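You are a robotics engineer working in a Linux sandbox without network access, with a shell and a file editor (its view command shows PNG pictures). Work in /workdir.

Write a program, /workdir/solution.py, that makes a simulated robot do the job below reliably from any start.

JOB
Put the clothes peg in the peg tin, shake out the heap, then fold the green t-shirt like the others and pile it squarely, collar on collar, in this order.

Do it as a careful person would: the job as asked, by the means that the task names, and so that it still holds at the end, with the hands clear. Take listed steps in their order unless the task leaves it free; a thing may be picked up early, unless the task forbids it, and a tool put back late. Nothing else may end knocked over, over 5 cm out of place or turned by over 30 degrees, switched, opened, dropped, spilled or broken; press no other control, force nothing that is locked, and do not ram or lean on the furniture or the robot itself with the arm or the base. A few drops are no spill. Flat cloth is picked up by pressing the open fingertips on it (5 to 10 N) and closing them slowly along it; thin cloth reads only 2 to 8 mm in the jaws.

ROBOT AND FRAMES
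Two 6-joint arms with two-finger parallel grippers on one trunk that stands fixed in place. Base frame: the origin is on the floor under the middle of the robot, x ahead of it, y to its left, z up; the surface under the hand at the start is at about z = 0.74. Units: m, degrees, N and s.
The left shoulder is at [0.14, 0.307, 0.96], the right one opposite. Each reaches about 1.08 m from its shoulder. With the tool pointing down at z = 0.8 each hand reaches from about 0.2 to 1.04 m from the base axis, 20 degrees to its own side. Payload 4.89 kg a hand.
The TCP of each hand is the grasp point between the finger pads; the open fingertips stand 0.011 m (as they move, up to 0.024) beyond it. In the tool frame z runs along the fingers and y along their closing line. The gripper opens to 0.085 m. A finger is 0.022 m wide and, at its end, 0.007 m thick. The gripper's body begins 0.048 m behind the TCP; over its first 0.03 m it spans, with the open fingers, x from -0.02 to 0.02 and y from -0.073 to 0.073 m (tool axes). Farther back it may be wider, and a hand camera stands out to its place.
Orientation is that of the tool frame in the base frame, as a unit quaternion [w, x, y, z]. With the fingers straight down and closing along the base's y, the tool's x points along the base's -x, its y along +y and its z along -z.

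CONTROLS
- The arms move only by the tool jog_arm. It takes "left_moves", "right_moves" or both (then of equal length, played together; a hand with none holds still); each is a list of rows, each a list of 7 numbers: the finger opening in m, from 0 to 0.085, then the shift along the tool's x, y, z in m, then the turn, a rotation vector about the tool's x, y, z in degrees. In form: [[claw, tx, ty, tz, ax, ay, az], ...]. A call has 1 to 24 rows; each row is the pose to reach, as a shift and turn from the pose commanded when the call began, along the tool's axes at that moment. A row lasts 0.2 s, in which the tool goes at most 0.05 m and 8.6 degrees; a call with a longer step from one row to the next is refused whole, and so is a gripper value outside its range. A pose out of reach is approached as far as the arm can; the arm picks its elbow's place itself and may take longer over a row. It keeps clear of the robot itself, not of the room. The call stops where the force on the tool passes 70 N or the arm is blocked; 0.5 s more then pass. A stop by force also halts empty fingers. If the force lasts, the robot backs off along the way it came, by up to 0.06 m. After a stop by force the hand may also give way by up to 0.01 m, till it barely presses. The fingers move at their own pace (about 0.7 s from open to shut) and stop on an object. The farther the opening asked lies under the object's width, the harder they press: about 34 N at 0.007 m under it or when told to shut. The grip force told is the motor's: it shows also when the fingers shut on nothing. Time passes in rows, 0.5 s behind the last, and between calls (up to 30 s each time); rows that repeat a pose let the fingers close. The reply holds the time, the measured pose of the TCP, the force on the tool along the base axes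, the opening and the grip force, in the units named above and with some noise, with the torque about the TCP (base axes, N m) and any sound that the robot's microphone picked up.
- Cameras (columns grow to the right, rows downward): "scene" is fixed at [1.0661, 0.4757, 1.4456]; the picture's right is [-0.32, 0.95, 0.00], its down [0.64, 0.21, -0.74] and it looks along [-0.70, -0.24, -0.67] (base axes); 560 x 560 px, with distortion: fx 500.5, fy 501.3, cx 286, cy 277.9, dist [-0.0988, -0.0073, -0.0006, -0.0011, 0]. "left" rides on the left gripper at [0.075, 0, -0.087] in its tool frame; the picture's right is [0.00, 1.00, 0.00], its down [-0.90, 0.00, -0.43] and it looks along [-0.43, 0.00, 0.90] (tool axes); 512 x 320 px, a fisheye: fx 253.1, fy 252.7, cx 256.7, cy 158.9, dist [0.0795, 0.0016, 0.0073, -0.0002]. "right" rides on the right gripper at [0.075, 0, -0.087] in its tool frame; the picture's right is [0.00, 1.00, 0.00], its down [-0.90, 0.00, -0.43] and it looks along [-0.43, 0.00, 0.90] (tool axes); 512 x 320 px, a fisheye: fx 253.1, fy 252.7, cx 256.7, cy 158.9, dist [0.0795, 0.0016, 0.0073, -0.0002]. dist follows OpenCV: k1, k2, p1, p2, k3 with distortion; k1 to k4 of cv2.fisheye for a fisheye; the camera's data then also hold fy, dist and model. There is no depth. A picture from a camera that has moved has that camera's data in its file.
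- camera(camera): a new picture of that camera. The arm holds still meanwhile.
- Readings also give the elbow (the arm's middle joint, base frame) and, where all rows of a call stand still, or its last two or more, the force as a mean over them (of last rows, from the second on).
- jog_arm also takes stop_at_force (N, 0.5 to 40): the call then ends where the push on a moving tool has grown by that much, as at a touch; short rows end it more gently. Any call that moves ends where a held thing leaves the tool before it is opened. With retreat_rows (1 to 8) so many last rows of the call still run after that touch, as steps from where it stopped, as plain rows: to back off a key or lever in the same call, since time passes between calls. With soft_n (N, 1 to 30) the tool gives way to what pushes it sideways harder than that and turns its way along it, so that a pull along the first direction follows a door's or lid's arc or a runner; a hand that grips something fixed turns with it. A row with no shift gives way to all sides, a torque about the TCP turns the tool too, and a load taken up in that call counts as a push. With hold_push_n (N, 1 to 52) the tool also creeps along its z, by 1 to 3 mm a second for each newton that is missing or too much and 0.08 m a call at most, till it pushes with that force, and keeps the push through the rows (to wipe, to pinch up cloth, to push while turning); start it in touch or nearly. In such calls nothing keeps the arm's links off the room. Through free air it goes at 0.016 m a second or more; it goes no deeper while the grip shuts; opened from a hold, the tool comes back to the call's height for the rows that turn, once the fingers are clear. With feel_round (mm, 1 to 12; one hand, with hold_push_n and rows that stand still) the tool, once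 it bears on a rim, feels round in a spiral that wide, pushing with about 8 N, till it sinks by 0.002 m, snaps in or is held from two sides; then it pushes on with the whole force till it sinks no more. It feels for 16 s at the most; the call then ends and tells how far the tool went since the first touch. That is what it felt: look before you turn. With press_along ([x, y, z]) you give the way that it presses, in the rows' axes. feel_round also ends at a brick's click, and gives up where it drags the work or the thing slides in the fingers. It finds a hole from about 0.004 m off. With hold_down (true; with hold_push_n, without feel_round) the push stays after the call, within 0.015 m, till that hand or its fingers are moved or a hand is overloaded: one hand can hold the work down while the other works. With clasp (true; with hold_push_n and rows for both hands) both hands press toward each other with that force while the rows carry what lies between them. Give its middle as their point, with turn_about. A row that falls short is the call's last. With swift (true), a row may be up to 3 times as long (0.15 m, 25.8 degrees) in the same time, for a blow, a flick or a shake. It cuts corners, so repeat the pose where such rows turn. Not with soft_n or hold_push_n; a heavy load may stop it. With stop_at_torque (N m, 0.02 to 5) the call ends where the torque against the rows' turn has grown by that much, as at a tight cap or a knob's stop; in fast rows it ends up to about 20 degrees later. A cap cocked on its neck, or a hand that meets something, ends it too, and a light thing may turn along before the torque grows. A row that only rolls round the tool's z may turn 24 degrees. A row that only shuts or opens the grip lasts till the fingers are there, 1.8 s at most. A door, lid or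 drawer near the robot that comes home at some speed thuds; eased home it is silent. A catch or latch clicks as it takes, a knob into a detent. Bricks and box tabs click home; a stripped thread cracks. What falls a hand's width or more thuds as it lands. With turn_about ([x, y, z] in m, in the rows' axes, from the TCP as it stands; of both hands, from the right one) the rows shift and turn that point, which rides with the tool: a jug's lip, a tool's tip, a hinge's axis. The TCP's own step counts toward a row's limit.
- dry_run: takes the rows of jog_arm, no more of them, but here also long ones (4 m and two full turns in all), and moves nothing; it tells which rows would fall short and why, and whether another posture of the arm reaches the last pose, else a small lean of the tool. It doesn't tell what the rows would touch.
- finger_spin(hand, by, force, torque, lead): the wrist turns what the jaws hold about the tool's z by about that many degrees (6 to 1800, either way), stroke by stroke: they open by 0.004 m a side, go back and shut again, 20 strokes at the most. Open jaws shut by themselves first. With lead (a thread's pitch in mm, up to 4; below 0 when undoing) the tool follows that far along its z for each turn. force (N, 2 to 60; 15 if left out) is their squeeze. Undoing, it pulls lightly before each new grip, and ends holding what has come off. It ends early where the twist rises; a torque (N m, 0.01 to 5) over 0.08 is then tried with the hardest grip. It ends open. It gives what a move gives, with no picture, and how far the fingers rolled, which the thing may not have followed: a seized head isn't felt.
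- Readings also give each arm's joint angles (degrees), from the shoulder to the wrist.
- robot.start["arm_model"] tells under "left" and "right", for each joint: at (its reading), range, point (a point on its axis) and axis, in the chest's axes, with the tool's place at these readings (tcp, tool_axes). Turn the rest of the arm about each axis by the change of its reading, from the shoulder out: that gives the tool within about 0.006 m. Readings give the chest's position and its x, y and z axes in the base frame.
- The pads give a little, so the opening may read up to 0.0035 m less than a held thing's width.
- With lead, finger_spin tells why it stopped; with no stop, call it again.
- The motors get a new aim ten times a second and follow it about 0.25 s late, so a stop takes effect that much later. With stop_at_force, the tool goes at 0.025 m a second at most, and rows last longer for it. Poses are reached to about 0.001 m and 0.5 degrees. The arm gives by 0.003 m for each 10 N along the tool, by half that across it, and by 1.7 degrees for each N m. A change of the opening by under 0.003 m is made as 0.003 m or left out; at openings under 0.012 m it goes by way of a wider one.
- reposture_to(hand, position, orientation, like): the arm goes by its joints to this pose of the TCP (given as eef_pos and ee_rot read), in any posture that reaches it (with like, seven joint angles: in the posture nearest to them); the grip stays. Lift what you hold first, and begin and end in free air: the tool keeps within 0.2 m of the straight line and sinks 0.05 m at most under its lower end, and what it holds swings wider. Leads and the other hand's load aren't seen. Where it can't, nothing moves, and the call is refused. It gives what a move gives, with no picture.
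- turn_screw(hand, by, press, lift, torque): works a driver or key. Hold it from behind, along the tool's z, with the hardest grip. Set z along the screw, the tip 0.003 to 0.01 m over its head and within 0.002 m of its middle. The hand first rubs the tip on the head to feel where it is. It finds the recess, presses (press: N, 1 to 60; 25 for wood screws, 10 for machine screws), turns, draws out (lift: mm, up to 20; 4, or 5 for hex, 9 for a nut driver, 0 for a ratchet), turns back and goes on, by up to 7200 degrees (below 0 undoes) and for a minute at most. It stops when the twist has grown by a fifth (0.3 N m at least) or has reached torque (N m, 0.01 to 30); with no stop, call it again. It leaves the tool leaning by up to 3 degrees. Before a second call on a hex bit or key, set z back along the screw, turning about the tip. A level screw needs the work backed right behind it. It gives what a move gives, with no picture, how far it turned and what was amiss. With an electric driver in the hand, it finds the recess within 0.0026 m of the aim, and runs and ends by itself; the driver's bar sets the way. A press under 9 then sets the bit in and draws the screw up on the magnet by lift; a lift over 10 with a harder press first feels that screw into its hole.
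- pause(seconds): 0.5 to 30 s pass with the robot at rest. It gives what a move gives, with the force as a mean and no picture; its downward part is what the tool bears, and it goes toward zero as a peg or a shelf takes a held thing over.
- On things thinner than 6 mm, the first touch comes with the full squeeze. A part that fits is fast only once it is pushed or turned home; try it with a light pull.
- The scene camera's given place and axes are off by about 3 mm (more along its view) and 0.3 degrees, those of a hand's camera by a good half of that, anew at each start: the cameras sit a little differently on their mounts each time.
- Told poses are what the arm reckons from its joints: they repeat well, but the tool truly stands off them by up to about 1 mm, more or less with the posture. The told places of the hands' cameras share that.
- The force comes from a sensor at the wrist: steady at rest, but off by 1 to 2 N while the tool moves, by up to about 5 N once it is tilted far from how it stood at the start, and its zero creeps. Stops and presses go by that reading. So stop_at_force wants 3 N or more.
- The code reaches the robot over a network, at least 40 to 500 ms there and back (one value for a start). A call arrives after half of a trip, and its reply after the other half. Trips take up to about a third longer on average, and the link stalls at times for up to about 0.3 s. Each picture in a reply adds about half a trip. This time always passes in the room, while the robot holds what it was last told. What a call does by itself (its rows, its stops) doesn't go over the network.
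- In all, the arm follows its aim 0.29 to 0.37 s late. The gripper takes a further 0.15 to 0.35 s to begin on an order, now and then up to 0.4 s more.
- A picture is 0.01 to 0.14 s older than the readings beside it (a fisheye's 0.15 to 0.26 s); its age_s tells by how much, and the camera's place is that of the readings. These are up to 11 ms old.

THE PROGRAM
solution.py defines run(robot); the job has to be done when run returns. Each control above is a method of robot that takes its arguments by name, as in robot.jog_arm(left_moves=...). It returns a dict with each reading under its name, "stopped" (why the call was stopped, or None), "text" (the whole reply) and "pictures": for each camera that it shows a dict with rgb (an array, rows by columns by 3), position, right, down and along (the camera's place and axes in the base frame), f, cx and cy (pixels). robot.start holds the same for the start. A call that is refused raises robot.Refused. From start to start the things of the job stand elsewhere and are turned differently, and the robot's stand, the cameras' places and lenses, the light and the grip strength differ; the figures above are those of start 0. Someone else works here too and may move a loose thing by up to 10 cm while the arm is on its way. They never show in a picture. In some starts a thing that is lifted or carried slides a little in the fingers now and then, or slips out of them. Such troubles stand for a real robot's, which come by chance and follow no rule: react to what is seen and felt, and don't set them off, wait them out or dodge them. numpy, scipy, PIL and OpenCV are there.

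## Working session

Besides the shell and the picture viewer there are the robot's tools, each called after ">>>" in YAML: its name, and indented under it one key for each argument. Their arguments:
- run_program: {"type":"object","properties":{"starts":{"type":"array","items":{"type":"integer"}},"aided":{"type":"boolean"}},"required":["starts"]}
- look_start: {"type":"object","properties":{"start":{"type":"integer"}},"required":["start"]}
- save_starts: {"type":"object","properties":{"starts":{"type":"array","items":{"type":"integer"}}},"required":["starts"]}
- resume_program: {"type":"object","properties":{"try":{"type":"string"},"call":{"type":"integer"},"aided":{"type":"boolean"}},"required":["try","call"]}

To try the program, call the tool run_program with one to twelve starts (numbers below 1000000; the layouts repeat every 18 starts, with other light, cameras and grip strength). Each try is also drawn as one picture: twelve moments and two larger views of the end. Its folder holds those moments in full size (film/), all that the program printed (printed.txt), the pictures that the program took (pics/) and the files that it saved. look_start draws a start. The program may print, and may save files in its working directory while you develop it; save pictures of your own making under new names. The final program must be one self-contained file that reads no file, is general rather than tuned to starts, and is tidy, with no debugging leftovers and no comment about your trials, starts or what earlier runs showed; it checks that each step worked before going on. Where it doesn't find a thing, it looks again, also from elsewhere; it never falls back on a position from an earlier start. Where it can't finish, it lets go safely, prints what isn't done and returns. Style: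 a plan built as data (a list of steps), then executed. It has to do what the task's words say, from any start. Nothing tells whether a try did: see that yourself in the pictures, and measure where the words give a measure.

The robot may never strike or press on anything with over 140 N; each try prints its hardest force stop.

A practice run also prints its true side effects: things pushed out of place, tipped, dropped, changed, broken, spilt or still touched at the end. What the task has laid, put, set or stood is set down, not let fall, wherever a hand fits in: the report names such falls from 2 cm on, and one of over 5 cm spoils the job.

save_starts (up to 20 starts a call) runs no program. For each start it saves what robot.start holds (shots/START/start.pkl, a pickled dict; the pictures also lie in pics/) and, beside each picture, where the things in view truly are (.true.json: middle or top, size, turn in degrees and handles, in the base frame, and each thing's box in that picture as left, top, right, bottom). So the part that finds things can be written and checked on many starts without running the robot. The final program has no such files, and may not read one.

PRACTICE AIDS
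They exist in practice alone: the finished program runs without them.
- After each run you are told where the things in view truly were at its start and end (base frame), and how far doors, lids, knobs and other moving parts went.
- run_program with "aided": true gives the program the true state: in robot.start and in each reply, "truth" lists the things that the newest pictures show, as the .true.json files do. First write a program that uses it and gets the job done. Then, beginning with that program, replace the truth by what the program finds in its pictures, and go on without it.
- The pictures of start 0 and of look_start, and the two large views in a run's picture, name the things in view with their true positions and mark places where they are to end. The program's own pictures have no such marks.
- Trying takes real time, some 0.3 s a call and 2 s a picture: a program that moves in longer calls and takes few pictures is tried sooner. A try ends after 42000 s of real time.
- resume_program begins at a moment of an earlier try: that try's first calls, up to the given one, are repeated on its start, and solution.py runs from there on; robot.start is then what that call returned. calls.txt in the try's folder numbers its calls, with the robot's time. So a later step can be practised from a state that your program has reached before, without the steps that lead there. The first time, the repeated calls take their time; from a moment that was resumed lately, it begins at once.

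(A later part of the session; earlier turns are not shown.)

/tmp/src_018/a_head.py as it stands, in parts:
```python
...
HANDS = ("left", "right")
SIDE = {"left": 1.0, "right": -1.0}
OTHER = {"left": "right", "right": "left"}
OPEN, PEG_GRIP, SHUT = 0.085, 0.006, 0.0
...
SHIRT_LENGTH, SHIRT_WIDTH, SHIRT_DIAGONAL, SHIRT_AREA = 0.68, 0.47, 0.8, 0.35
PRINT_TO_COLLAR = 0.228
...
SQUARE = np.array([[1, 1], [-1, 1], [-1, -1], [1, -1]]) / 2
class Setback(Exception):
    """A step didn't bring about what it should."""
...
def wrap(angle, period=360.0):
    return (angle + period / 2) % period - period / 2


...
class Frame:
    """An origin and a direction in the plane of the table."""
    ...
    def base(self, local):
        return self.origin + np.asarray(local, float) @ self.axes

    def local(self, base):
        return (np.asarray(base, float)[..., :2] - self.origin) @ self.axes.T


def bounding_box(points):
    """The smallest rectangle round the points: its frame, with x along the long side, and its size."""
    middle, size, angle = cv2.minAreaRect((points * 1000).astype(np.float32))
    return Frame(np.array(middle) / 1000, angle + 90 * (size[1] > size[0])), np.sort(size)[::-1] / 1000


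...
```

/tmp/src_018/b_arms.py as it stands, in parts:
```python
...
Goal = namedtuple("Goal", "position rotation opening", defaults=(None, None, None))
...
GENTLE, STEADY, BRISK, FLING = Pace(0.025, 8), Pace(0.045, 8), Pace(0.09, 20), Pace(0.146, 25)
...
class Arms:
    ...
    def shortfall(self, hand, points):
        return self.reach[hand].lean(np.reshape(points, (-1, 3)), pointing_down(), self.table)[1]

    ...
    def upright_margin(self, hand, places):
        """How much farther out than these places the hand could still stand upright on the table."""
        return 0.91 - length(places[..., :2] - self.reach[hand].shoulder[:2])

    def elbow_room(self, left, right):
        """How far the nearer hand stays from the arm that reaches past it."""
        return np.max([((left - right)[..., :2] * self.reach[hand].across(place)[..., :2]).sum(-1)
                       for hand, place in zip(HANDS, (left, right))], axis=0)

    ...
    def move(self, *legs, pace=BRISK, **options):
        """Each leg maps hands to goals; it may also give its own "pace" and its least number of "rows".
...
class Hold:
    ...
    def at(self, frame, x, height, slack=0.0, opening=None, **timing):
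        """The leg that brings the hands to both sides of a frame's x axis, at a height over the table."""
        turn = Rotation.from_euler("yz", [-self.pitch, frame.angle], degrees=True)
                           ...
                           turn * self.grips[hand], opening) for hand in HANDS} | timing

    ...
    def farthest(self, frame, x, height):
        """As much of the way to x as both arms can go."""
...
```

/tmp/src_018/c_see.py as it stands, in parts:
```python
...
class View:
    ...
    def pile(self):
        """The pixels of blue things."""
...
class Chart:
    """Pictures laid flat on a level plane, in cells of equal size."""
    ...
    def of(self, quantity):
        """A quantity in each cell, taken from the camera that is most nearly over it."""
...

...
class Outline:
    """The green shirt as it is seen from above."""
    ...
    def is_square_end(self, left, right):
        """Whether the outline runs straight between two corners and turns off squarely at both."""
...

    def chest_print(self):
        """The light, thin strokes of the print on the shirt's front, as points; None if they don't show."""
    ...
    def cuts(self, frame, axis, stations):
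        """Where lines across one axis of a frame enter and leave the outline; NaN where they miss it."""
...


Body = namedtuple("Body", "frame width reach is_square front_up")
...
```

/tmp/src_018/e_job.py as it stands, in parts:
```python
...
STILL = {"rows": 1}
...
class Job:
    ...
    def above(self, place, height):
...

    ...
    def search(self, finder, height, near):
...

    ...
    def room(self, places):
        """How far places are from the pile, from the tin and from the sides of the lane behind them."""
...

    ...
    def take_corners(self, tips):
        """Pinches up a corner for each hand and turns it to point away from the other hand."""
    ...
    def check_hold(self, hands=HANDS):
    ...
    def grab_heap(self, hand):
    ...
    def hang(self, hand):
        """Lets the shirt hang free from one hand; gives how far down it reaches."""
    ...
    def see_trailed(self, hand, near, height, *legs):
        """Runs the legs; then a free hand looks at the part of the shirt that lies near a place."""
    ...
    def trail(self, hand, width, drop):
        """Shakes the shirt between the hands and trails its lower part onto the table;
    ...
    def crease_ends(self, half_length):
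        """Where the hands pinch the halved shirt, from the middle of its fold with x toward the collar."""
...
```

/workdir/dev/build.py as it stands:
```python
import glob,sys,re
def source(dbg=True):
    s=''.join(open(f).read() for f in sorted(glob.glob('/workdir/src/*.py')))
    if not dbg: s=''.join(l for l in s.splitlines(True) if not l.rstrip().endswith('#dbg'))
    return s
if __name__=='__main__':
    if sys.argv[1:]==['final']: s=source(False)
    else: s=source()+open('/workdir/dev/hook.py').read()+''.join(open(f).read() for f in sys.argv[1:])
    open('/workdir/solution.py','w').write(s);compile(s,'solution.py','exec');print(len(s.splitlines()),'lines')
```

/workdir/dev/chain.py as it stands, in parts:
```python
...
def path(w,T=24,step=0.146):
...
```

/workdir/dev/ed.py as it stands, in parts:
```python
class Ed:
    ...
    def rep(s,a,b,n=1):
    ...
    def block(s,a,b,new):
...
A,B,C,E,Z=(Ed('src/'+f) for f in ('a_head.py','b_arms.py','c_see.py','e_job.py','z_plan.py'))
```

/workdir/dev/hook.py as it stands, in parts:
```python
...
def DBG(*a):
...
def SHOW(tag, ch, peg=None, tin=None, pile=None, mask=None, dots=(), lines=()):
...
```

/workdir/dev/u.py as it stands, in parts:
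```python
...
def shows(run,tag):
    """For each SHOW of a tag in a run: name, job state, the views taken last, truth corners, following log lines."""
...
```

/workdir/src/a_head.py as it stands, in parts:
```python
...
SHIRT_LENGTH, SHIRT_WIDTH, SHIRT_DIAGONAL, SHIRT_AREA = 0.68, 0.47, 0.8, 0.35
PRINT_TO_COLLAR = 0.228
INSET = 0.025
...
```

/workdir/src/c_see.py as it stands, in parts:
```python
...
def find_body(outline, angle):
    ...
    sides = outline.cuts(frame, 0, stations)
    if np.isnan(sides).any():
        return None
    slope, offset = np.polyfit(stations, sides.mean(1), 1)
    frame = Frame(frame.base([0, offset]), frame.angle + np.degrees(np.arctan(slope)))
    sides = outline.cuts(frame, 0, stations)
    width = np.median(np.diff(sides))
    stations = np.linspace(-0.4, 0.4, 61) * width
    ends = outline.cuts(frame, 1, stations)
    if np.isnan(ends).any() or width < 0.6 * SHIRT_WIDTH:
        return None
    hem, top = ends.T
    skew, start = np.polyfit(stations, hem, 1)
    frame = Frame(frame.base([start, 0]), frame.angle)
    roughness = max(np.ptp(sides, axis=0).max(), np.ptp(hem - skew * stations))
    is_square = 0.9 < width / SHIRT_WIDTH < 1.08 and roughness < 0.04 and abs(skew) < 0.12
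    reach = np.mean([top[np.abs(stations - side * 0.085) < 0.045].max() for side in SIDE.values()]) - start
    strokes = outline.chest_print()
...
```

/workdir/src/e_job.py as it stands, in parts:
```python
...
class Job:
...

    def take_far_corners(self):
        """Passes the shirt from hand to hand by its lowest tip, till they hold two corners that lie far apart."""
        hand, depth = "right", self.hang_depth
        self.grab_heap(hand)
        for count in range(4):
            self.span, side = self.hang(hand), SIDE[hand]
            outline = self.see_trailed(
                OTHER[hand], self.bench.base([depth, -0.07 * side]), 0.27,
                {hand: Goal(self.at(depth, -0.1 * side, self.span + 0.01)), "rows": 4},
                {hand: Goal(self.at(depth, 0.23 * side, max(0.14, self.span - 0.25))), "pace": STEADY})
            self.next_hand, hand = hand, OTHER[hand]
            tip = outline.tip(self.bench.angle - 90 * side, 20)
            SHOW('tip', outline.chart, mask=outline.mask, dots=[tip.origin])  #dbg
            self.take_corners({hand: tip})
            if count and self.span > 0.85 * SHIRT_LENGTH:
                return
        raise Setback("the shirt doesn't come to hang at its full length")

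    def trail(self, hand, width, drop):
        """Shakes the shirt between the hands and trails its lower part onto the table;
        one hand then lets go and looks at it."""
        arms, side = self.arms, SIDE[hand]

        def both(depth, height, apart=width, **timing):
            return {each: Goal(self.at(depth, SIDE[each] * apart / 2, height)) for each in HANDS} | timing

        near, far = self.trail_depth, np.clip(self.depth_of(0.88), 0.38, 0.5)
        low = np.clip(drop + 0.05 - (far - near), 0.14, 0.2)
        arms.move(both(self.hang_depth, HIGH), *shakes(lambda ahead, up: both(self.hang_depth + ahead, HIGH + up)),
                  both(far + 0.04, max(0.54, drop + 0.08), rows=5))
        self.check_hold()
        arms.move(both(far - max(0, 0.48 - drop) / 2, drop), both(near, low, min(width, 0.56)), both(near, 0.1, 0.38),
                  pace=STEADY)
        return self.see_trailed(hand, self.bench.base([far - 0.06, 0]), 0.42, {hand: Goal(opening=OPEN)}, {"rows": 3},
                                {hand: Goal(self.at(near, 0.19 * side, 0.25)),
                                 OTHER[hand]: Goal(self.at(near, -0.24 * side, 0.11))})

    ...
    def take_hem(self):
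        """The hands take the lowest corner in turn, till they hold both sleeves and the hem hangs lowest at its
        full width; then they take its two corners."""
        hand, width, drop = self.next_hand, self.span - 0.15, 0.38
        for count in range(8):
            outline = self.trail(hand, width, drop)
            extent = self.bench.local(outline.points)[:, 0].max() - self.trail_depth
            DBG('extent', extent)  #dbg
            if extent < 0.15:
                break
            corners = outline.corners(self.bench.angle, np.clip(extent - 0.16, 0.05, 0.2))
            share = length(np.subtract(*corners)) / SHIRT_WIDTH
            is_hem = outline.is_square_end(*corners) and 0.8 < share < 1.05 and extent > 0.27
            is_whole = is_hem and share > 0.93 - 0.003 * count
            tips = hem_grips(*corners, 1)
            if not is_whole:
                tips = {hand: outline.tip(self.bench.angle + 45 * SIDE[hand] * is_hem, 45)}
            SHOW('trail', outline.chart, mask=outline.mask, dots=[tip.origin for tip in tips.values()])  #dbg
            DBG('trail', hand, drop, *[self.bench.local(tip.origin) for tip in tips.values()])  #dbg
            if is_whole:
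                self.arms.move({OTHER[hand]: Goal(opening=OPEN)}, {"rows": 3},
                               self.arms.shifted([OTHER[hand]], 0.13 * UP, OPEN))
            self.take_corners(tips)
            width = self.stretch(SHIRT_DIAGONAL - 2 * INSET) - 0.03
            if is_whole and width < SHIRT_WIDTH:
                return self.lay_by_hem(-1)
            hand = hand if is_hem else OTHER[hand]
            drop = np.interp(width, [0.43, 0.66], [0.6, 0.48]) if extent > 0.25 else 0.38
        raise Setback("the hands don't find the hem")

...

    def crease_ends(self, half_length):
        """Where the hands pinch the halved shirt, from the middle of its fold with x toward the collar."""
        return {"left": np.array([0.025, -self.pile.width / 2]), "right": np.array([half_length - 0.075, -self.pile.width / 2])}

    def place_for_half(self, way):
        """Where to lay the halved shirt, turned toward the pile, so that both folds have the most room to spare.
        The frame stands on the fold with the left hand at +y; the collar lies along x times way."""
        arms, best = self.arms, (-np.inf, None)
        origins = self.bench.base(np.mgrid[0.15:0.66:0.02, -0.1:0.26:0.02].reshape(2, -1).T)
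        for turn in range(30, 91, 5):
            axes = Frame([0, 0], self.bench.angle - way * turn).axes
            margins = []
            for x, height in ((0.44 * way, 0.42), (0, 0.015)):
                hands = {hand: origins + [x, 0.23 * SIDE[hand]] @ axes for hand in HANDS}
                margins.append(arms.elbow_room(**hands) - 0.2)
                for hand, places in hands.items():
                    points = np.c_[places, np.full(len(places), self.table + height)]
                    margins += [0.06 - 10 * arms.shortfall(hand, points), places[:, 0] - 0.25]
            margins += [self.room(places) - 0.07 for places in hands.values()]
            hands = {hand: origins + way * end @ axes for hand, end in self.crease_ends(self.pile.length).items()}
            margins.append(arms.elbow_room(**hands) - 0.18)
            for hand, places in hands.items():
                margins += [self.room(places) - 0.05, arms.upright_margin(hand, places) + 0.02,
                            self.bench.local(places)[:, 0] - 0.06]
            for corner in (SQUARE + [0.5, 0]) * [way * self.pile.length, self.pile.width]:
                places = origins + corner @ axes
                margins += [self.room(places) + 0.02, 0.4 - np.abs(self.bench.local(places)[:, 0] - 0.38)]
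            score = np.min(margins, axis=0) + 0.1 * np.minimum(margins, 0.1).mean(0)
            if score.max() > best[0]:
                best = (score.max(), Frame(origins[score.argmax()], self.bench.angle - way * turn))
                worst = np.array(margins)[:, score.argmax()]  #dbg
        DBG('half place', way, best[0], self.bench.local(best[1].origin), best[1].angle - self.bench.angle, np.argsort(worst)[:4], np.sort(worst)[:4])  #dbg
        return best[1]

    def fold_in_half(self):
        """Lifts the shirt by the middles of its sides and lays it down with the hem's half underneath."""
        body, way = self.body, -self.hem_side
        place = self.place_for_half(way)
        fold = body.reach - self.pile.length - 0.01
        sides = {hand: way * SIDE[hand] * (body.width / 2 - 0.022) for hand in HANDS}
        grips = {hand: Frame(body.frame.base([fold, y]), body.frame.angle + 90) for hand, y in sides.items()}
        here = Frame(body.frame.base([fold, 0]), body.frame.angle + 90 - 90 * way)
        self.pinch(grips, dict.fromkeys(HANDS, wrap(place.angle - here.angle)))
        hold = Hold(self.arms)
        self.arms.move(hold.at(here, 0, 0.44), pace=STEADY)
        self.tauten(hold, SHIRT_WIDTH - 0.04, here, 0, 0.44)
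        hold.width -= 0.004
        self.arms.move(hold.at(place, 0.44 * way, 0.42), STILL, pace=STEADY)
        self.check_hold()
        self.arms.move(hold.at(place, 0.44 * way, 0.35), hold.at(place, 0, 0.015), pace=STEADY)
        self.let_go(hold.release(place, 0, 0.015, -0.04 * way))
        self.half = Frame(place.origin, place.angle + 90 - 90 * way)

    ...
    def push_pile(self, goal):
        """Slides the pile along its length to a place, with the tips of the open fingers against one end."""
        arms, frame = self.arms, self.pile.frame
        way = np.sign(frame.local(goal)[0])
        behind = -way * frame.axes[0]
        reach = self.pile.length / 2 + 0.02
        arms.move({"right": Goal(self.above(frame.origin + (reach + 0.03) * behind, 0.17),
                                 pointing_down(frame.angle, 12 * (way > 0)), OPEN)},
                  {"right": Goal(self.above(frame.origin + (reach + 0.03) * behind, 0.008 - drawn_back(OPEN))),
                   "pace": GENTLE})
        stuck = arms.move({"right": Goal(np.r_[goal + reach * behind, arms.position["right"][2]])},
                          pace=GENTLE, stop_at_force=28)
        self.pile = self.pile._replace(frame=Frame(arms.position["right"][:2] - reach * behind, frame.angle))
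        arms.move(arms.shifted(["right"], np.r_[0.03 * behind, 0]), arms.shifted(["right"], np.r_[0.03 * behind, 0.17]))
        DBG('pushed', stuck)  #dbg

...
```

```bash
cd /workdir; cat dev/fake.py | head -120; cat dev/ed.py
```

```text
"""Kinematics-only stand-in with flat-picture cameras, to catch coding errors and reach problems before a slow try."""
import sys,pickle,json,numpy as np,os,glob,cv2
from scipy.spatial.transform import Rotation as Rot
sys.path.insert(0,'/workdir/dev')
import u
ns={}
exec(open('/workdir/dev/base.py').read()+open('/workdir/dev/kin.py').read(),ns)
class Fake:
    class Refused(Exception): pass
    def __init__(s,n):
        s.start=pickle.load(open(f'/workdir/shots/{n}/start.pkl','rb'))
        s.s=dict(s.start); s.s['text']=''
        d=(glob.glob(f'/workdir/runs/00[67]_start{n}')+[f'/workdir/runs/{"003" if n<12 else "005"}_start{n}'])[0]
        V=[u.View(u.loadpic([f for f in sorted(glob.glob(d+f'/pics/*{c}.png')) if '/000_' not in f][0])) for c in u.HANDS]
        hp=u.truth(n)['green work t-shirt']['centre'][:2]
        for v in V: v.tints=u.find_heap(u.Chart([v],0.8,hp,0.3,0.005))[1]
        s.ch=u.Chart(V,0.775,[0.65,0],np.array([0.7,1.1]),0.002);s.tex=u.rgb(s.ch);s.polys=None;s.width=0.014
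        m=u.grown(u.Outline(s.ch).mask,14);s.G=np.median(s.tex[u.shrunk(m,30)],0).tolist();s.bare=s.tex.copy();s.bare[m|(u.grown(s.ch.of(u.View.shirt)>.5,4))|((abs(s.ch.grid[...,1]-hp[1])<0.25)&(s.ch.grid[...,0]>hp[0]))]=np.median(s.tex[u.grown(m,5)&~m],0)
    def camera(s,camera):
        p=dict(s.start['pictures'][camera]);H,W=p['rgb'].shape[:2]
        if camera!='scene':
            r0=Rot.from_quat(np.roll(s.start[camera+'_ee_rot'],-1));r=Rot.from_quat(np.roll(s.s[camera+'_ee_rot'],-1))*r0.inv()
            p['position']=np.array(s.s[camera+'_eef_pos'])+r.apply(np.array(p['position'])-s.start[camera+'_eef_pos'])
            for k in ('right','down','along'):p[k]=r.apply(p[k])
        K=np.array([[p['f'],0,p['cx']],[0,p['fy'],p['cy']],[0,0,1.]]);g=np.stack(np.meshgrid(np.arange(W),np.arange(H)),-1).reshape(-1,1,2).astype(float)
        q=(cv2.undistortPoints if camera=='scene' else cv2.fisheye.undistortPoints)(g,K,np.array(p['dist'],float)).reshape(H,W,2)
        d=np.dstack([q,np.ones((H,W))])@np.array([p['right'],p['down'],p['along']]);e=np.array(p['position'])
        z=0.775 if e[2]>1.07 else 0.75
        xy=e[:2]+d[...,:2]*((z-e[2])/np.minimum(d[...,2],-1e-3))[...,None];c=((xy-s.ch.corner)/s.ch.cell).astype(np.float32)
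        p['rgb']=cv2.remap(s.tex if s.polys is None else s.bare,c[...,1],c[...,0],cv2.INTER_LINEAR)
        if s.polys is not None:
            v=u.View(p)
            for pts,col in s.polys(s):
                q=v.project(u.along_lines(np.vstack([pts,pts[:1]])));q=q[q[:,0]!=-99]
                if len(q)>2: cv2.fillPoly(p['rgb'],[np.round(q).astype(np.int32)],col)
        return {'pictures':{camera:p},'text':''}
    def dry_run(s,**k):
        s.nd=getattr(s,'nd',0)+1;assert len(k['left_moves'])<24
        return {'text':'fall short' if s.nd<int(os.environ.get('D',0)) else ''}
    def pause(s,seconds): s.s['time_s']+=seconds; return dict(s.s)
    def jog_arm(s,left_moves=None,right_moves=None,swift=False,**k):
        s.s['text']='';s.s['stopped']=None
        if left_moves and right_moves: assert len(left_moves)==len(right_moves)
        assert not (swift and 'hold_push_n' in k)
        json.dumps([left_moves,right_moves,k])
        for h,m in (('left',left_moves),('right',right_moves)):
            if not m: continue
            assert len(m)<=24
            p0=np.array(s.s[h+'_eef_pos']);r0=Rot.from_quat(np.roll(s.s[h+'_ee_rot'],-1));pp,pr=p0,r0
            for i,row in enumerate(m):
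                assert 0<=row[0]<=0.085
                p=p0+r0.apply(row[1:4]);r=r0*Rot.from_rotvec(row[4:],degrees=True);f=3 if swift else 1
                assert np.linalg.norm(p-pp)<=0.05*f+1e-6 and np.degrees((pr.inv()*r).magnitude())<=8.6*f,(p,pp)
                a,b,c=ns['stretch'](h,p,r)
                if a>0.812 or a<0.2 or abs(b-90)>70 or abs(c)>172: s.s['text']+=f' REACH {h} row {i} {p.round(2)} {a:.3f} {b:.0f} {c:.0f}'
                pp,pr=p,r
                if 'stop_at_force' in k and (p[2]<0.765 or (left_moves and right_moves and np.linalg.norm(p-p0)>0.04)): s.s['stopped']='force';break
            s.s[h+'_eef_pos']=p.tolist();s.s[h+'_ee_rot']=np.roll(r.as_quat(),1).tolist();s.s[h+'_finger_gap']=max(row[0],s.width);n=len(m)
        s.s['time_s']+=0.2*n+0.9
        return dict(s.s)
if __name__=='__main__':
    os.makedirs('/tmp/fk',exist_ok=True);os.chdir('/tmp/fk')
    for n in sys.argv[1:]:
        os.system('rm -f /tmp/fk/*')
        g={};exec(compile(open('/workdir/solution.py').read(),'/workdir/solution.py','exec'),g);f=Fake(int(n))
        if os.path.exists('/workdir/dev/fakecloth.py'): exec(open('/workdir/dev/fakecloth.py').read(),g);g['fake_cloth'](f)
        g['run'](f)
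        L=open('log.txt').read().split('\n');os.system(f'cp log.txt /tmp/fk_{n}.txt')
        print('#',n);print('\n'.join(l[:16]+l[l.find('REACH'):][:110] if 'REACH' in l else l for l in L if 'REACH' in l or 'SETBACK' in l))
        if any('Traceback' in l for l in L): print('\n'.join(l[:170] for l in L[-12:]))
class Ed:
    def __init__(s,p): s.p='/workdir/'+p;s.s=open(s.p).read()
    def rep(s,a,b,n=1):
        assert s.s.count(a)==n,(a,s.s.count(a));s.s=s.s.replace(a,b);s.save()
    def block(s,a,b,new):
        i=s.s.index(a);j=s.s.index(b,i) if b else len(s.s);s.s=s.s[:i]+new+s.s[j:];s.save()
    def save(s): open(s.p,'w').write(s.s)
A,B,C,E,Z=(Ed('src/'+f) for f in ('a_head.py','b_arms.py','c_see.py','e_job.py','z_plan.py'))
```

```bash
cd /workdir/dev; python3 - <<'X'
from ed import *
A.rep('PRINT_TO_COLLAR = 0.228','PRINT_TO_COLLAR = 0.232')
C.block('    ends = outline.cuts(frame, 1, stations)\n    if np.isnan(ends)',None,'''    hem = outline.cuts(frame, 1, stations)[:, 0]
    if np.isnan(hem).any() or width < 0.6 * SHIRT_WIDTH:
        return None
    skew, start = np.polyfit(stations, hem, 1)
    frame = Frame(frame.base([start, 0]), frame.angle)
    roughness = max(np.ptp(sides, axis=0).max(), np.ptp(hem - skew * stations))
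    is_square = 0.9 < width / SHIRT_WIDTH < 1.08 and roughness < 0.04 and abs(skew) < 0.12
    strokes = outline.chest_print()
    DBG('body', width, skew, roughness)  #dbg
    if strokes is None:
        return Body(frame, width, SHIRT_LENGTH, is_square, False)
    chest, size = bounding_box(strokes)
    x, y = frame.local(chest.origin)
    DBG('print', x, y, size, wrap(chest.angle - 90 - frame.angle, 180))  #dbg
    return Body(frame, width, x + PRINT_TO_COLLAR, is_square and abs(y) < 0.025 and 0.08 < size[1] < 0.115, True)
''')
E.rep('fold = body.reach - self.pile.length - 0.01','fold = body.reach - self.pile.length - 0.008')
E.block('    def crease_ends','    def fold_in_half','''    def crease_ends(self, half_length):
        """Where the hands pinch both layers of the halved shirt, from the middle of its fold, x toward the collar."""
        stations = 0.025, min(half_length - 0.075, SHIRT_LENGTH - half_length - 0.052)
        return {hand: np.array([x, -self.pile.width / 2]) for hand, x in zip(HANDS, stations)}

    def place_for_half(self, way):
        """Where to lay the halved shirt, turned toward the pile, so that both folds have the most room to spare.
        The frame stands on the fold with the left hand at +y; the collar lies along x times way."""
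        arms, best = self.arms, (-np.inf, None)
        origins = self.bench.base(np.mgrid[0.05:0.66:0.02, -0.1:0.26:0.02].reshape(2, -1).T)
        for turn in range(10, 91, 5):
            axes = Frame([0, 0], self.bench.angle - way * turn).axes
            margins = []
            for x, height in ((0.42 * way - 0.02, 0.38), (0, 0.015)):
                hands = {hand: origins + [x, 0.22 * SIDE[hand]] @ axes for hand in HANDS}
                margins.append(arms.elbow_room(**hands) - 0.19)
                for hand, places in hands.items():
                    points = np.c_[places, np.full(len(places), self.table + height)]
                    margins += [0.06 - 10 * arms.shortfall(hand, points), places[:, 0] - 0.25]
            for places in hands.values():
                margins += [self.room(places) - 0.05, self.bench.local(places)[:, 0] + 0.02]
            hands = {hand: origins + way * end @ axes for hand, end in self.crease_ends(self.pile.length).items()}
            margins.append(arms.elbow_room(**hands) - 0.18)
            for hand, places in hands.items():
                margins += [self.room(places) - 0.05, arms.upright_margin(hand, places) + 0.02,
                            self.bench.local(places)[:, 0] - 0.05]
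            for corner in (SQUARE + [0.5, 0]) * [way * self.pile.length, self.pile.width]:
                places = origins + corner @ axes
                margins += [self.room(places) + 0.02, 0.4 - np.abs(self.bench.local(places)[:, 0] - 0.38)]
            score = np.min(margins, axis=0) + 0.1 * np.minimum(margins, 0.1).mean(0)
            if score.max() > best[0]:
                best = (score.max(), Frame(origins[score.argmax()], self.bench.angle - way * turn))
                worst = np.array(margins)[:, score.argmax()]  #dbg
        DBG('half place', way, best[0], self.bench.local(best[1].origin), best[1].angle - self.bench.angle, np.argsort(worst)[:4], np.sort(worst)[:4])  #dbg
        return best[1]

''')
X
cd ..; cat > dev/pl.py <<'E'
import sys,glob,pickle
sys.path.insert(0,'dev');import build
g={'DBG':lambda *a:print(*[round(float(x),3) if isinstance(x,float) else x for x in a])};exec(build.source(),g);g['np'].set_printoptions(precision=3,suppress=True)
def job_of(n):
    for f in sorted(glob.glob(f'runs/*_start{n}/states.txt'))[::-1]:
        for l in open(f):
            p=l.rstrip('\n').split('\t')
            if 'far corners' in p[1] or 'shake' in p[1] or 'corner' in p[1]:
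                class R: start=pickle.load(open(f'shots/{n}/start.pkl','rb'))
                j=g['Job'](R)
                try: vars(j).update(eval(p[2],g))
                except Exception: continue
                j.arms.table=float(p[3]);return j
if __name__=='__main__':
  for n in map(int,sys.argv[1:]) if sys.argv[1:] else range(18):
    j=job_of(n)
    if not j: print(n,'none');continue
    print(n,j.bench.origin,j.bench.angle,round(j.lane,2))
    for w in (1,-1): j.place_for_half(w)
E
python3 dev/pl.py; ls runs/011_start3; head -c 1500 runs/011_start3/log.txt | tail -c 300; tail -30 runs/011_start3/log.txt | cut -c1-200
```

```text
0 [0.387 0.133] -10.0 0.6
half place 1 0.043 [0.23 0.08] -45.0 [10 18 14  5] [0.034 0.042 0.052 0.056]
half place -1 0.047 [0.41 0.1 ] 65.0 [14  0  8  1] [0.038 0.04  0.056 0.06 ]
1 [ 0.239 -0.021] 6.0 0.54
half place 1 0.052 [0.37 0.1 ] -60.0 [14 18  6  1] [0.043 0.047 0.06  0.06 ]
half place -1 0.046 [0.61 0.06] 45.0 [ 0 14 10 27] [0.037 0.038 0.054 0.055]
2 [0.313 0.102] 0.0 0.56
half place 1 0.043 [0.31 0.08] -45.0 [14 10 18  1] [0.034 0.034 0.043 0.06 ]
half place -1 0.047 [0.39 0.12] 60.0 [14 10  0  2] [0.039 0.04  0.04  0.042]
3 [0.541 0.18 ] -11.0 0.6
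half place 1 0.023 [0.11 0.04] -25.0 [14 17 10  1] [0.015 0.026 0.031 0.035]
half place -1 0.001 [0.31 0.04] 55.0 [20 27 14 22] [-0.007 -0.005  0.004  0.016]
4 [0.366 0.06 ] -6.0 0.55
half place 1 0.037 [0.21 0.1 ] -50.0 [10 18 27 14] [0.029 0.029 0.039 0.052]
half place -1 0.046 [0.43 0.08] 55.0 [14 27  0 10] [0.037 0.042 0.044 0.055]
5 [0.453 0.06 ] -5.0 0.59
half place 1 0.031 [0.15 0.06] -40.0 [14 18 13 17] [0.023 0.026 0.029 0.033]
half place -1 0.04 [0.39 0.08] 55.0 [27 14  0 10] [0.032 0.036 0.047 0.048]
6 [0.279 0.04 ] -3.0 0.62
half place 1 0.053 [0.21 0.08] -50.0 [14 18 10 27] [0.045 0.045 0.049 0.058]
half place -1 0.046 [0.47 0.06] 50.0 [14  0  2 27] [0.037 0.039 0.041 0.045]
7 [0.262 0.177] -4.0 0.58
half place 1 0.05 [0.29 0.06] -40.0 [10 14 18  1] [0.041 0.043 0.05  0.06 ]
half place -1 0.047 [0.47 0.1 ] 65.0 [14  0  8  1] [0.038 0.045 0.055 0.06 ]
8 [0.376 0.08 ] -14.0 0.58
half place 1 0.043 [0.21 0.08] -45.0 [10 18 14 27] [0.034 0.04  0.052 0.058]
half place -1 0.046 [0.45 0.14] 65.0 [10 14  0  8] [0.037 0.038 0.041 0.056]
9 [0.239 0.148] 3.0 0.62
half place 1 0.057 [0.35 0.08] -50.0 [10 18 14  5] [0.049 0.051 0.052 0.054]
half place -1 0.046 [0.47 0.1 ] 60.0 [14  0  2  1] [0.038 0.049 0.058 0.06 ]
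10 [0.254 0.143] 0.0 0.57
half place 1 0.057 [0.35 0.08] -50.0 [10 14 18  5] [0.049 0.053 0.054 0.054]
half place -1 0.05 [0.45 0.08] 60.0 [ 0 14  2 27] [0.041 0.041 0.044 0.049]
11 none
12 [0.306 0.032] 13.0 0.58
half place 1 0.059 [0.23 0.12] -65.0 [13  5 10 14] [0.051 0.052 0.057 0.058]
half place -1 0.049 [0.49 0.06] 45.0 [14  0 27 10] [0.04  0.041 0.051 0.054]
13 [ 0.269 -0.047] 8.0 0.57
half place 1 0.064 [0.25 0.12] -70.0 [ 9 27 18 14] [0.056 0.056 0.059 0.059]
half place -1 0.046 [0.51 0.06] 40.0 [14  0 27 10] [0.037 0.04  0.04  0.041]
14 [ 0.262 -0.292] 7.0 0.62
half place 1 0.03 [0.27 0.24] -90.0 [12  5 10  9] [0.022 0.025 0.03  0.033]
half place -1 0.031 [0.65 0.04] 25.0 [ 0 14 10 16] [0.023 0.029 0.031 0.033]
15 none
16 [0.305 0.074] 0.0 0.58
half place 1 0.052 [0.23 0.1 ] -55.0 [10 18 27  5] [0.044 0.044 0.047 0.055]
half place -1 0.046 [0.45 0.1 ] 55.0 [14 10  0  1] [0.037 0.044 0.046 0.06 ]
17 none
calls.txt
film
film.png
log.txt
pics
printed.txt
s01_things.png
s02_pile.png
s03_pile.png
solution.py
truth.txt
very row is in reach', 'every row is in reach': ''}
DRY -1 -20 {'stopped': None, 'text': 'every row is in reach', 'every row is in reach': ''}
DRY -1 0 {'stopped': None, 'text': 'every row is in reach', 'every row is in reach': ''}
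DRY -1 20 {'stopped': None, 'text': 'every row is in reach', 'every   1[   1|  0.0] pic scene
  2[   2|  1.9] 5 sw l:[0.505 0.275 1.313] F[-1  0  0] g85.1 r:[ 0.505 -0.165  1.314] F[0 0 0] g85.1 
  3[   3|  0.0] pic left
  4[   3|  0.0] pic right
tin score 0.5437
   show s01_things Frame([0.67944, 0.37192],143.130) Frame([0.732, 0.496],15.000) Pile(Frame([0.62005, -0.32087],262.352),0.34206,0.26246)
  5[   7|  5.0] 4 sw r:[ 0.667 -0.32   1.184] F[0 0 0] g85.1 
  6[   8|  0.0] pic right
   show s02_pile Pile(Frame([0.62589, -0.32611],261.285),0.34693,0.26462)
  7[   9|  6.5] 4 sw r:[ 0.625 -0.325  0.865] F[0 0 0] g30.0 
  8[  14| 12.2] 24 st r:[ 0.625 -0.326  0.793] F[0 0 0] g30.0 stopped in row 24 (right hand): the force on the tool changed by as much as was asked; the commanded pose now lies on the row's line, as f
  9[  15| 13.1] 1 sw r:[ 0.625 -0.325  0.874] F[0 0 0] g30.0 
 10[  16| 14.7] 5 sw r:[ 0.672 -0.328  1.183] F[-1  0  0] g85.1 
 11[  17|  0.0] pic right
   show s03_pile Pile(Frame([0.62297, -0.32658],261.203),0.35488,0.26956)
PILE [ 0.623 -0.327] 261.2027 [0.539 0.17 ] -11.0
 12[  18| 16.9] 6 sw l:[0.826 0.144 1.263] F[0 1 1] g0.0 r:[ 0.788 -0.113  1.265] F[ 0 -1  0] g0.0 
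DRY -1 -40 {'stopped': None, 'text': 'every row is in reach', 'every row is in reach': ''}
DRY -1 -20 {'stopped': None, 'text': 'every row is in reach', 'every row is in reach': ''}
DRY -1 0 {'stopped': None, 'text': 'every row is in reach', 'every row is in reach': ''}
DRY -1 20 {'stopped': None, 'text': 'every row is in reach', 'every row is in reach': ''}
DRY -1 40 {'stopped': None, 'text': 'every row is in reach', 'every row is in reach': ''}
 13[  20| 18.1] 1 sw l:[0.827 0.143 1.262] F[-1  1  0] g0.0 r:[ 0.789 -0.113  1.262] F[0 0 0] g0.0 
DRY 1 -40 {'stopped': None, 'text': 'every row is in reach', 'every row is in reach': ''}
DRY 1 -20 {'stopped': None, 'text': 'every row is in reach', 'every row is in reach': ''}
DRY 1 0 {'stopped': None, 'text': 'every row is in reach', 'every row is in reach': ''}
DRY 1 20 {'stopped': None, 'text': 'every row is in reach', 'every row is in reach': ''}
DRY 1 40 {'stopped': None, 'text': 'every row is in reach', 'every row is in reach': ''}
END
```

```bash
cd /workdir/dev; python3 - <<'X'
from ed import *
E.rep('''        self.arms.move(hold.at(place, 0.44 * way, 0.42), STILL, pace=STEADY)
        self.check_hold()
        self.arms.move(hold.at(place, 0.44 * way, 0.35), hold.at(place, 0, 0.015), pace=STEADY)
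''','''        start = hold.farthest(place, 0.44 * way, 0.38)
        self.arms.move(hold.at(place, start, 0.42), STILL, pace=STEADY)
        self.check_hold()
        self.arms.move(hold.at(place, start, 0.35), hold.at(place, 0, 0.015), pace=STEADY)
''')
E.block('    def take_far_corners','    def trail(','''    def lowest_tip(self, hand):
        """Lets the shirt hang from one hand, trails its lowest tip onto the table and finds it there."""
        depth, side = self.hang_depth, SIDE[hand]
        self.span = self.hang(hand)
        outline = self.see_trailed(
            OTHER[hand], self.bench.base([depth, -0.07 * side]), 0.27,
            {hand: Goal(self.at(depth, -0.1 * side, self.span + 0.01)), "rows": 4},
            {hand: Goal(self.at(depth, 0.23 * side, max(0.14, self.span - 0.25))), "pace": STEADY})
        tip = outline.tip(self.bench.angle - 90 * side, 20)
        SHOW('tip', outline.chart, mask=outline.mask, dots=[tip.origin])  #dbg
        return tip

    def take_far_corners(self):
        """Passes the shirt from hand to hand by its lowest tip, till they hold two corners that lie far apart."""
        self.grab_heap("right")
        for count, hand in enumerate(("right", "left") * 2):
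            self.take_corners({OTHER[hand]: self.lowest_tip(hand)})
            if count and self.span > 0.85 * SHIRT_LENGTH:
                self.next_hand = hand
                return
        raise Setback("the shirt doesn't come to hang at its full length")

''')
E.rep('''            if is_whole:
                self.arms.move({OTHER[hand]: Goal(opening=OPEN)}''','''            if any(self.arms.shortfall(each, self.above(tip.origin, 0))[0] > 0.015 for each, tip in tips.items()):
                tips, is_hem, is_whole = {hand: self.lowest_tip(OTHER[hand])}, False, False
            if is_whole:
                self.arms.move({OTHER[hand]: Goal(opening=OPEN)}''')
E.rep('''            is_hem = outline.is_square_end(*corners) and 0.8 < share < 1.05 and extent > 0.27
''','''            is_level = abs(self.bench.axes[0] @ np.subtract(*corners)) < 0.12
            is_hem = outline.is_square_end(*corners) and is_level and 0.8 < share < 1.05 and extent > 0.27
''')
E.rep('''        stuck = arms.move({"right": Goal(np.r_[goal + reach * behind, arms.position["right"][2]])},
                          pace=GENTLE, stop_at_force=28)''','''        arms.move({"right": Goal(np.r_[goal + reach * behind, arms.position["right"][2]])},
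                  pace=GENTLE, stop_at_force=28)''')
E.rep("DBG('pushed', stuck)","DBG('pushed')")
X
cd ..; grep -h "^trail" runs/01[3-8]*/log.txt | awk 'NF>7' | cut -c1-70 | tr '\n' ';'; echo; grep -A32 "STEP leave the" runs/018_start14/log.txt | cut -c1-200; grep -m2 "_pile" runs/018_start14/log.txt; grep -m1 "folded blue" runs/018_start14/truth.txt | grep -o "'folded blue[^}]*"
```

```text
trail right 0.4814 [0.524 0.193] [ 0.495 -0.225];trail right 0.5627 [0.441 0.208] [ 0.518 -0.195];trail left 0.5258 [0.445 0.199] [ 0.455 -0.187];trail right 0.603 [0.383 0.216] [ 0.411 -0.157];trail left 0.48 [0.459 0.224] [ 0.457 -0.194];trail right 0.48 [0.489 0.2  ] [ 0.507 -0.222];trail left 0.48 [0.247 0.218] [ 0.226 -0.231];trail left 0.48 [0.332 0.167] [ 0.28  -0.276];trail right 0.495 [0.513 0.149] [ 0.496 -0.26 ];trail right 0.65 [0.337 0.215] [ 0.407 -0.183];trail left 0.48 [0.486 0.226] [ 0.483 -0.208];trail left 0.5044 [0.332 0.121] [ 0.261 -0.276];trail left 0.48 [0.106 0.219] [ 0.177 -0.22 ];trail right 0.48 [0.533 0.185] [ 0.495 -0.239];trail right 0.5659 [0.463 0.173] [ 0.462 -0.224];trail right 0.5328 [0.352 0.22 ] [ 0.384 -0.212];trail left 0.38 [0.387 0.148] [ 0.24  -0.257];trail right 0.5441 [0.47  0.177] [ 0.456 -0.236];trail left 0.5452 [0.366 0.196] [ 0.395 -0.2  ];trail left 0.48 [0.485 0.24 ] [ 0.526 -0.189];
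== STEP leave the pile in its place after call 146
147[3573|315.8] 12 sw r:[ 0.434 -0.289  0.757] F[0 0 1] g85.3 
148[3687|324.5] 11 st r:[ 0.461 -0.476  0.76 ] F[-1 -1  0] g85.3 stopped in row 9 (right hand): the force on the tool changed by as much as was asked; the commanded pose now lies on the row's line, as
149[3689|326.0] 3 sw r:[ 0.456 -0.447  0.931] F[-1  0  1] g85.3 
pushed True
150[3690|328.0] 6 sw r:[ 0.541 -0.676  1.18 ] F[-1  1 -1] g85.3 
151[3691|  0.0] pic right [[0.565,-0.807,0.779],[0.487,-0.796,0.779],[0.555,-0.683,0.787],[0.447,-0.707,0.778]] [0.511,-0.832,0.781] 0.27 0.821
   show s21_final Pile(Frame([0.49293, -0.67499],279.123),0.35219,0.26917)
final 0.0444 0.0
152[3694|331.5] 12 sw r:[ 0.451 -0.443  0.755] F[-1 -1  1] g85.3 
153[3762|337.1] 5 st r:[ 0.468 -0.559  0.759] F[-3  8 12] g86.4 
154[3765|338.5] 3 sw r:[ 0.463 -0.534  0.924] F[-1 -1  0] g85.3 
pushed False
155[3767|340.6] 6 sw r:[ 0.551 -0.757  1.182] F[-1  0  0] g85.3 
156[3767|  0.0] pic right [[0.581,-0.887,0.779],[0.503,-0.878,0.779],[0.57,-0.764,0.787],[0.462,-0.789,0.778]] [0.528,-0.912,0.781] 0.27 0.821
   show s22_final Pile(Frame([0.50444, -0.75715],280.528),0.35219,0.26917)
final 0.0444 0.0
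== STEP see that the peg is still in the tin after call 156
157[3769|342.5] 1 sw l:[0.464 0.085 1.11 ] F[-1  0  2] g85.3 
158[3770|344.2] 4 sw l:[0.365 0.037 0.962] F[0 0 1] g85.3 
159[3771|  0.0] pic left [[0.581,-0.887,0.779],[0.503,-0.878,0.779],[0.57,-0.764,0.787],[0.462,-0.789,0.778]] [0.528,-0.912,0.781] 0.27 0.821
tin score 0.8211
   show s23_tin Frame([0.316, 0.08],5.000)
red in tin 8.6175 [-0.257 -0.12  -0.037  0.402]
END
   show s02_pile Pile(Frame([0.50583, -0.75894],279.180),0.35070,0.26764)
   show s03_pile Pile(Frame([0.50574, -0.75628],279.051),0.35316,0.27046)
'folded blue t-shirt', 'centre': [0.508, -0.761, 0.767], 'size': [0.286, 0.372, 0.02], 'yaw': -171.0, 'tilt': 0, 'foot_top_z': [0.757, 0.777]
```

```bash
cd /workdir; cat dev/u.py
```

```text
import sys,json,pickle,glob,os,time
sys.path.insert(0,'/workdir/dev')
from util import loadpic,save,tile,label
import build
def DBG(*a): pass
def SHOW(*a,**k): pass
exec(compile(build.source(),'src','exec'))
np.set_printoptions(precision=3,suppress=True,linewidth=200)
def truth(s):
    T={}
    for c in ['scene','left','right']:
        for t in json.load(open(f'/workdir/shots/{s}/pics/000_{c}.true.json'))['things']:
            if 'centre' in t:T[t['name']]=t
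    return T
def rgb(ch): return np.ascontiguousarray(np.dstack([ch.of(lambda v:v.rgb[...,k]) for k in range(3)]).astype(np.uint8))
def px(ch,p): q=(np.asarray(p)[:2]-ch.corner)/ch.cell; return (int(round(q[1])),int(round(q[0])))
def poly(im,ch,pts,col=(255,0,0),closed=False): cv2.polylines(im,[np.array([px(ch,p) for p in pts])],closed,col,1)
def box(im,ch,f,l,w,col=(255,0,0)): poly(im,ch,f.base(np.array([[1,0],[0,0],[1,0],[1,1],[-1,1],[-1,-1],[1,-1]])*[l/2,w/2]),col,True)
import re,ast,types
def shows(run,tag):
    """For each SHOW of a tag in a run: name, job state, the views taken last, truth corners, following log lines."""
    d='/workdir/runs/'+run;P=[f for f in sorted(glob.glob(d+'/pics/*.png')) if '/000_' not in f]
    L=open(d+'/log.txt').read().split('\n');P=P[len(P)-sum(' pic ' in l for l in L):]
    S=[l.split('\t') for l in open(d+'/states.txt')];J=types.SimpleNamespace(**eval(S[-1][2]),table=float(S[-1][3]));F=[];C=None
    for i,l in enumerate(L):
        if ' pic ' in l:
            F.append(P[len(F)]);m=re.search(r'pic (\w+) (\[\[\S*) (\S*)',l)
            if m: C=np.array(ast.literal_eval(m[2])+[ast.literal_eval(m[3])])
        if re.search(r'show s\d+_'+tag,l):
            yield l.split()[1],J,[View(loadpic(f),True,J.tints.get(f[:-4].split('_')[-1])) for f in F[-2:]],C,L[i+1:i+8]
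```

```bash
cd /workdir; cat > /tmp/t.py <<'E'
import sys;sys.path.insert(0,'/workdir/dev')
from u import *
ims=[]
for r in ['013_start12','014_start10','014_start13','014_start16','018_start1','018_start4','018_start5','018_start6','018_start14']:
    for name,J,V,C,L in shows(r,'final'):
        o=Outline(Chart(V[-1:],J.pile_top+0.01,J.pile.frame.origin,0.45,0.002))
        b,s=bounding_box(o.points);b=Frame(b.origin,J.pile.frame.angle+wrap(b.angle-J.pile.frame.angle,180))
        st=o.chest_print();pb=bounding_box(st)[0]
        li=o.chart.of(lambda v:v.lightness+v.greenness);inner=(o.depths>0.012)&(np.abs(pb.local(o.chart.grid))>[0.1,0.06]).any(-1)
        g=ndimage.gaussian_gradient_magnitude(li,1.5)/0.002
        print(r,name,s,'corners',-o.depth(b.base(SQUARE*s)),'fill %.3f'%(o.area/s.prod()),'print',b.local(pb.origin),'N',b.local(C[4]),np.percentile(g[inner],[90,99,99.7]))
E
python3 /tmp/t.py
```

```text
013_start12 s15_final [0.355 0.262] corners [0.032 0.019 0.015 0.02 ] fill 0.944 print [-0.074  0.005] N [0.153 0.01 ] [10.703 22.933 29.943]
013_start12 s16_final [0.352 0.273] corners [0.037 0.017 0.016 0.021] fill 0.942 print [-0.074 -0.006] N [ 0.152 -0.003] [10.644 24.234 30.771]
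013_start12 s17_final [0.358 0.259] corners [0.039 0.022 0.013 0.023] fill 0.931 print [-0.077 -0.007] N [ 0.145 -0.004] [ 9.87  17.157 20.002]
014_start10 s16_final [0.379 0.276] corners [0.023 0.017 0.012 0.022] fill 0.941 print [-0.041 -0.002] N [ 0.178 -0.007] [ 7.942 13.225 15.955]
014_start10 s17_final [0.382 0.265] corners [0.021 0.015 0.014 0.022] fill 0.939 print [-0.042 -0.005] N [ 0.177 -0.009] [ 8.585 13.43  15.211]
014_start10 s18_final [0.387 0.278] corners [0.027 0.024 0.018 0.031] fill 0.913 print [-0.042 -0.013] N [ 0.178 -0.024] [ 8.033 13.126 15.01 ]
014_start13 s17_final [0.374 0.274] corners [0.025 0.03  0.013 0.026] fill 0.918 print [-0.044  0.   ] N [0.174 0.003] [ 9.223 17.47  20.232]
014_start16 s19_final [0.365 0.27 ] corners [0.022 0.015 0.013 0.019] fill 0.940 print [-0.044  0.004] N [ 0.169 -0.   ] [ 8.539 13.746 16.319]
018_start1 s23_final [0.374 0.285] corners [0.032 0.041 0.007 0.03 ] fill 0.905 print [-0.05   0.004] N [0.169 0.016] [ 8.986 16.956 32.724]
018_start4 s24_final [0.364 0.284] corners [0.027 0.013 0.007 0.027] fill 0.936 print [-0.055 -0.004] N [ 0.16  -0.008] [ 8.495 14.349 16.154]
018_start5 s18_final [0.387 0.283] corners [0.039 0.017 0.028 0.028] fill 0.911 print [-0.023  0.   ] N [0.169 0.008] [ 7.175 11.765 14.203]
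018_start5 s19_final [0.402 0.282] corners [0.034 0.046 0.04  0.026] fill 0.873 print [-0.019 -0.004] N [0.178 0.001] [ 7.647 13.15  15.035]
018_start5 s20_final [0.389 0.297] corners [0.042 0.03  0.032 0.027] fill 0.900 print [-0.023 -0.017] N [ 0.175 -0.013] [ 7.536 12.553 15.148]
018_start6 s24_final [0.362 0.283] corners [0.027 0.014 0.01  0.022] fill 0.939 print [-0.048 -0.001] N [ 0.169 -0.005] [ 7.764 12.668 14.445]Traceback (most recent call last):
  File "/tmp/t.py", line 8, in <module>
    st=o.chest_print();pb=bounding_box(st)[0]
                          ~~~~~~~~~~~~^^^^
  File "src", line 75, in bounding_box
TypeError: unsupported operand type(s) for *: 'NoneType' and 'int'
```

```bash
cd /workdir; cat > /tmp/t.py <<'E'
import glob,re,numpy as np
np.set_printoptions(precision=3,suppress=True)
for n in range(18):
    P=[]
    for f in glob.glob(f'runs/*_start{n}/log.txt'):
        for l in open(f):
            m=re.search(r'pic (\w+) (\[\[\S*) (\[\S*)',l)
            if m:
                try:P.append(eval(m[2])+[eval(m[3])])
                except: pass
    if len(P)>20:
        P=np.array(P);d=lambda a,b:np.linalg.norm(P[:,a]-P[:,b],axis=1).max()
        print(n,len(P),'HH %.3f SS %.3f HN %.3f %.3f SN %.3f %.3f'%(d(0,1),d(2,3),d(0,4),d(1,4),d(2,4),d(3,4)))
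E
python3 /tmp/t.py; python3 - <<'E'
import cv2,glob,numpy as np
d='/workdir/runs/018_start5/';P=[f for f in sorted(glob.glob(d+'pics/*.png')) if '/000_' not in f];k=-1;ims=[]
for l in open(d+'log.txt'):
    if '] pic ' in l:k+=1
    if 'show' in l and ('_flat' in l or '_half' in l): ims+=[cv2.imread(P[k-1]),cv2.imread(P[k])]
    if 'show' in l and '_trail' in l: t=cv2.imread(P[k])
ims=[cv2.resize(i,None,fx=1.5,fy=1.5,interpolation=cv2.INTER_CUBIC) for i in ims+[t,t*0]]
cv2.imwrite('/workdir/dev/v.png',np.vstack([np.hstack(ims[i:i+2]) for i in (0,2,4)]))
E
```

```text
0 113 HH 0.464 SS 0.682 HN 0.639 0.712 SN 0.376 0.364
1 123 HH 0.477 SS 0.659 HN 0.681 0.724 SN 0.379 0.377
2 100 HH 0.444 SS 0.623 HN 0.673 0.695 SN 0.380 0.375
3 185 HH 0.472 SS 0.590 HN 0.715 0.720 SN 0.380 0.386
4 85 HH 0.470 SS 0.701 HN 0.711 0.699 SN 0.382 0.378
5 123 HH 0.452 SS 0.674 HN 0.654 0.674 SN 0.374 0.378
6 88 HH 0.484 SS 0.706 HN 0.732 0.716 SN 0.378 0.378
7 54 HH 0.418 SS 0.595 HN 0.637 0.637 SN 0.376 0.377
8 51 HH 0.467 SS 0.607 HN 0.712 0.706 SN 0.290 0.374
9 76 HH 0.454 SS 0.681 HN 0.710 0.630 SN 0.382 0.376
10 35 HH 0.463 SS 0.574 HN 0.664 0.676 SN 0.373 0.373
12 77 HH 0.466 SS 0.588 HN 0.664 0.682 SN 0.368 0.377
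13 25 HH 0.469 SS 0.549 HN 0.647 0.661 SN 0.328 0.274
14 236 HH 0.473 SS 0.627 HN 0.669 0.708 SN 0.376 0.378
16 31 HH 0.433 SS 0.652 HN 0.628 0.669 SN 0.381 0.376
```

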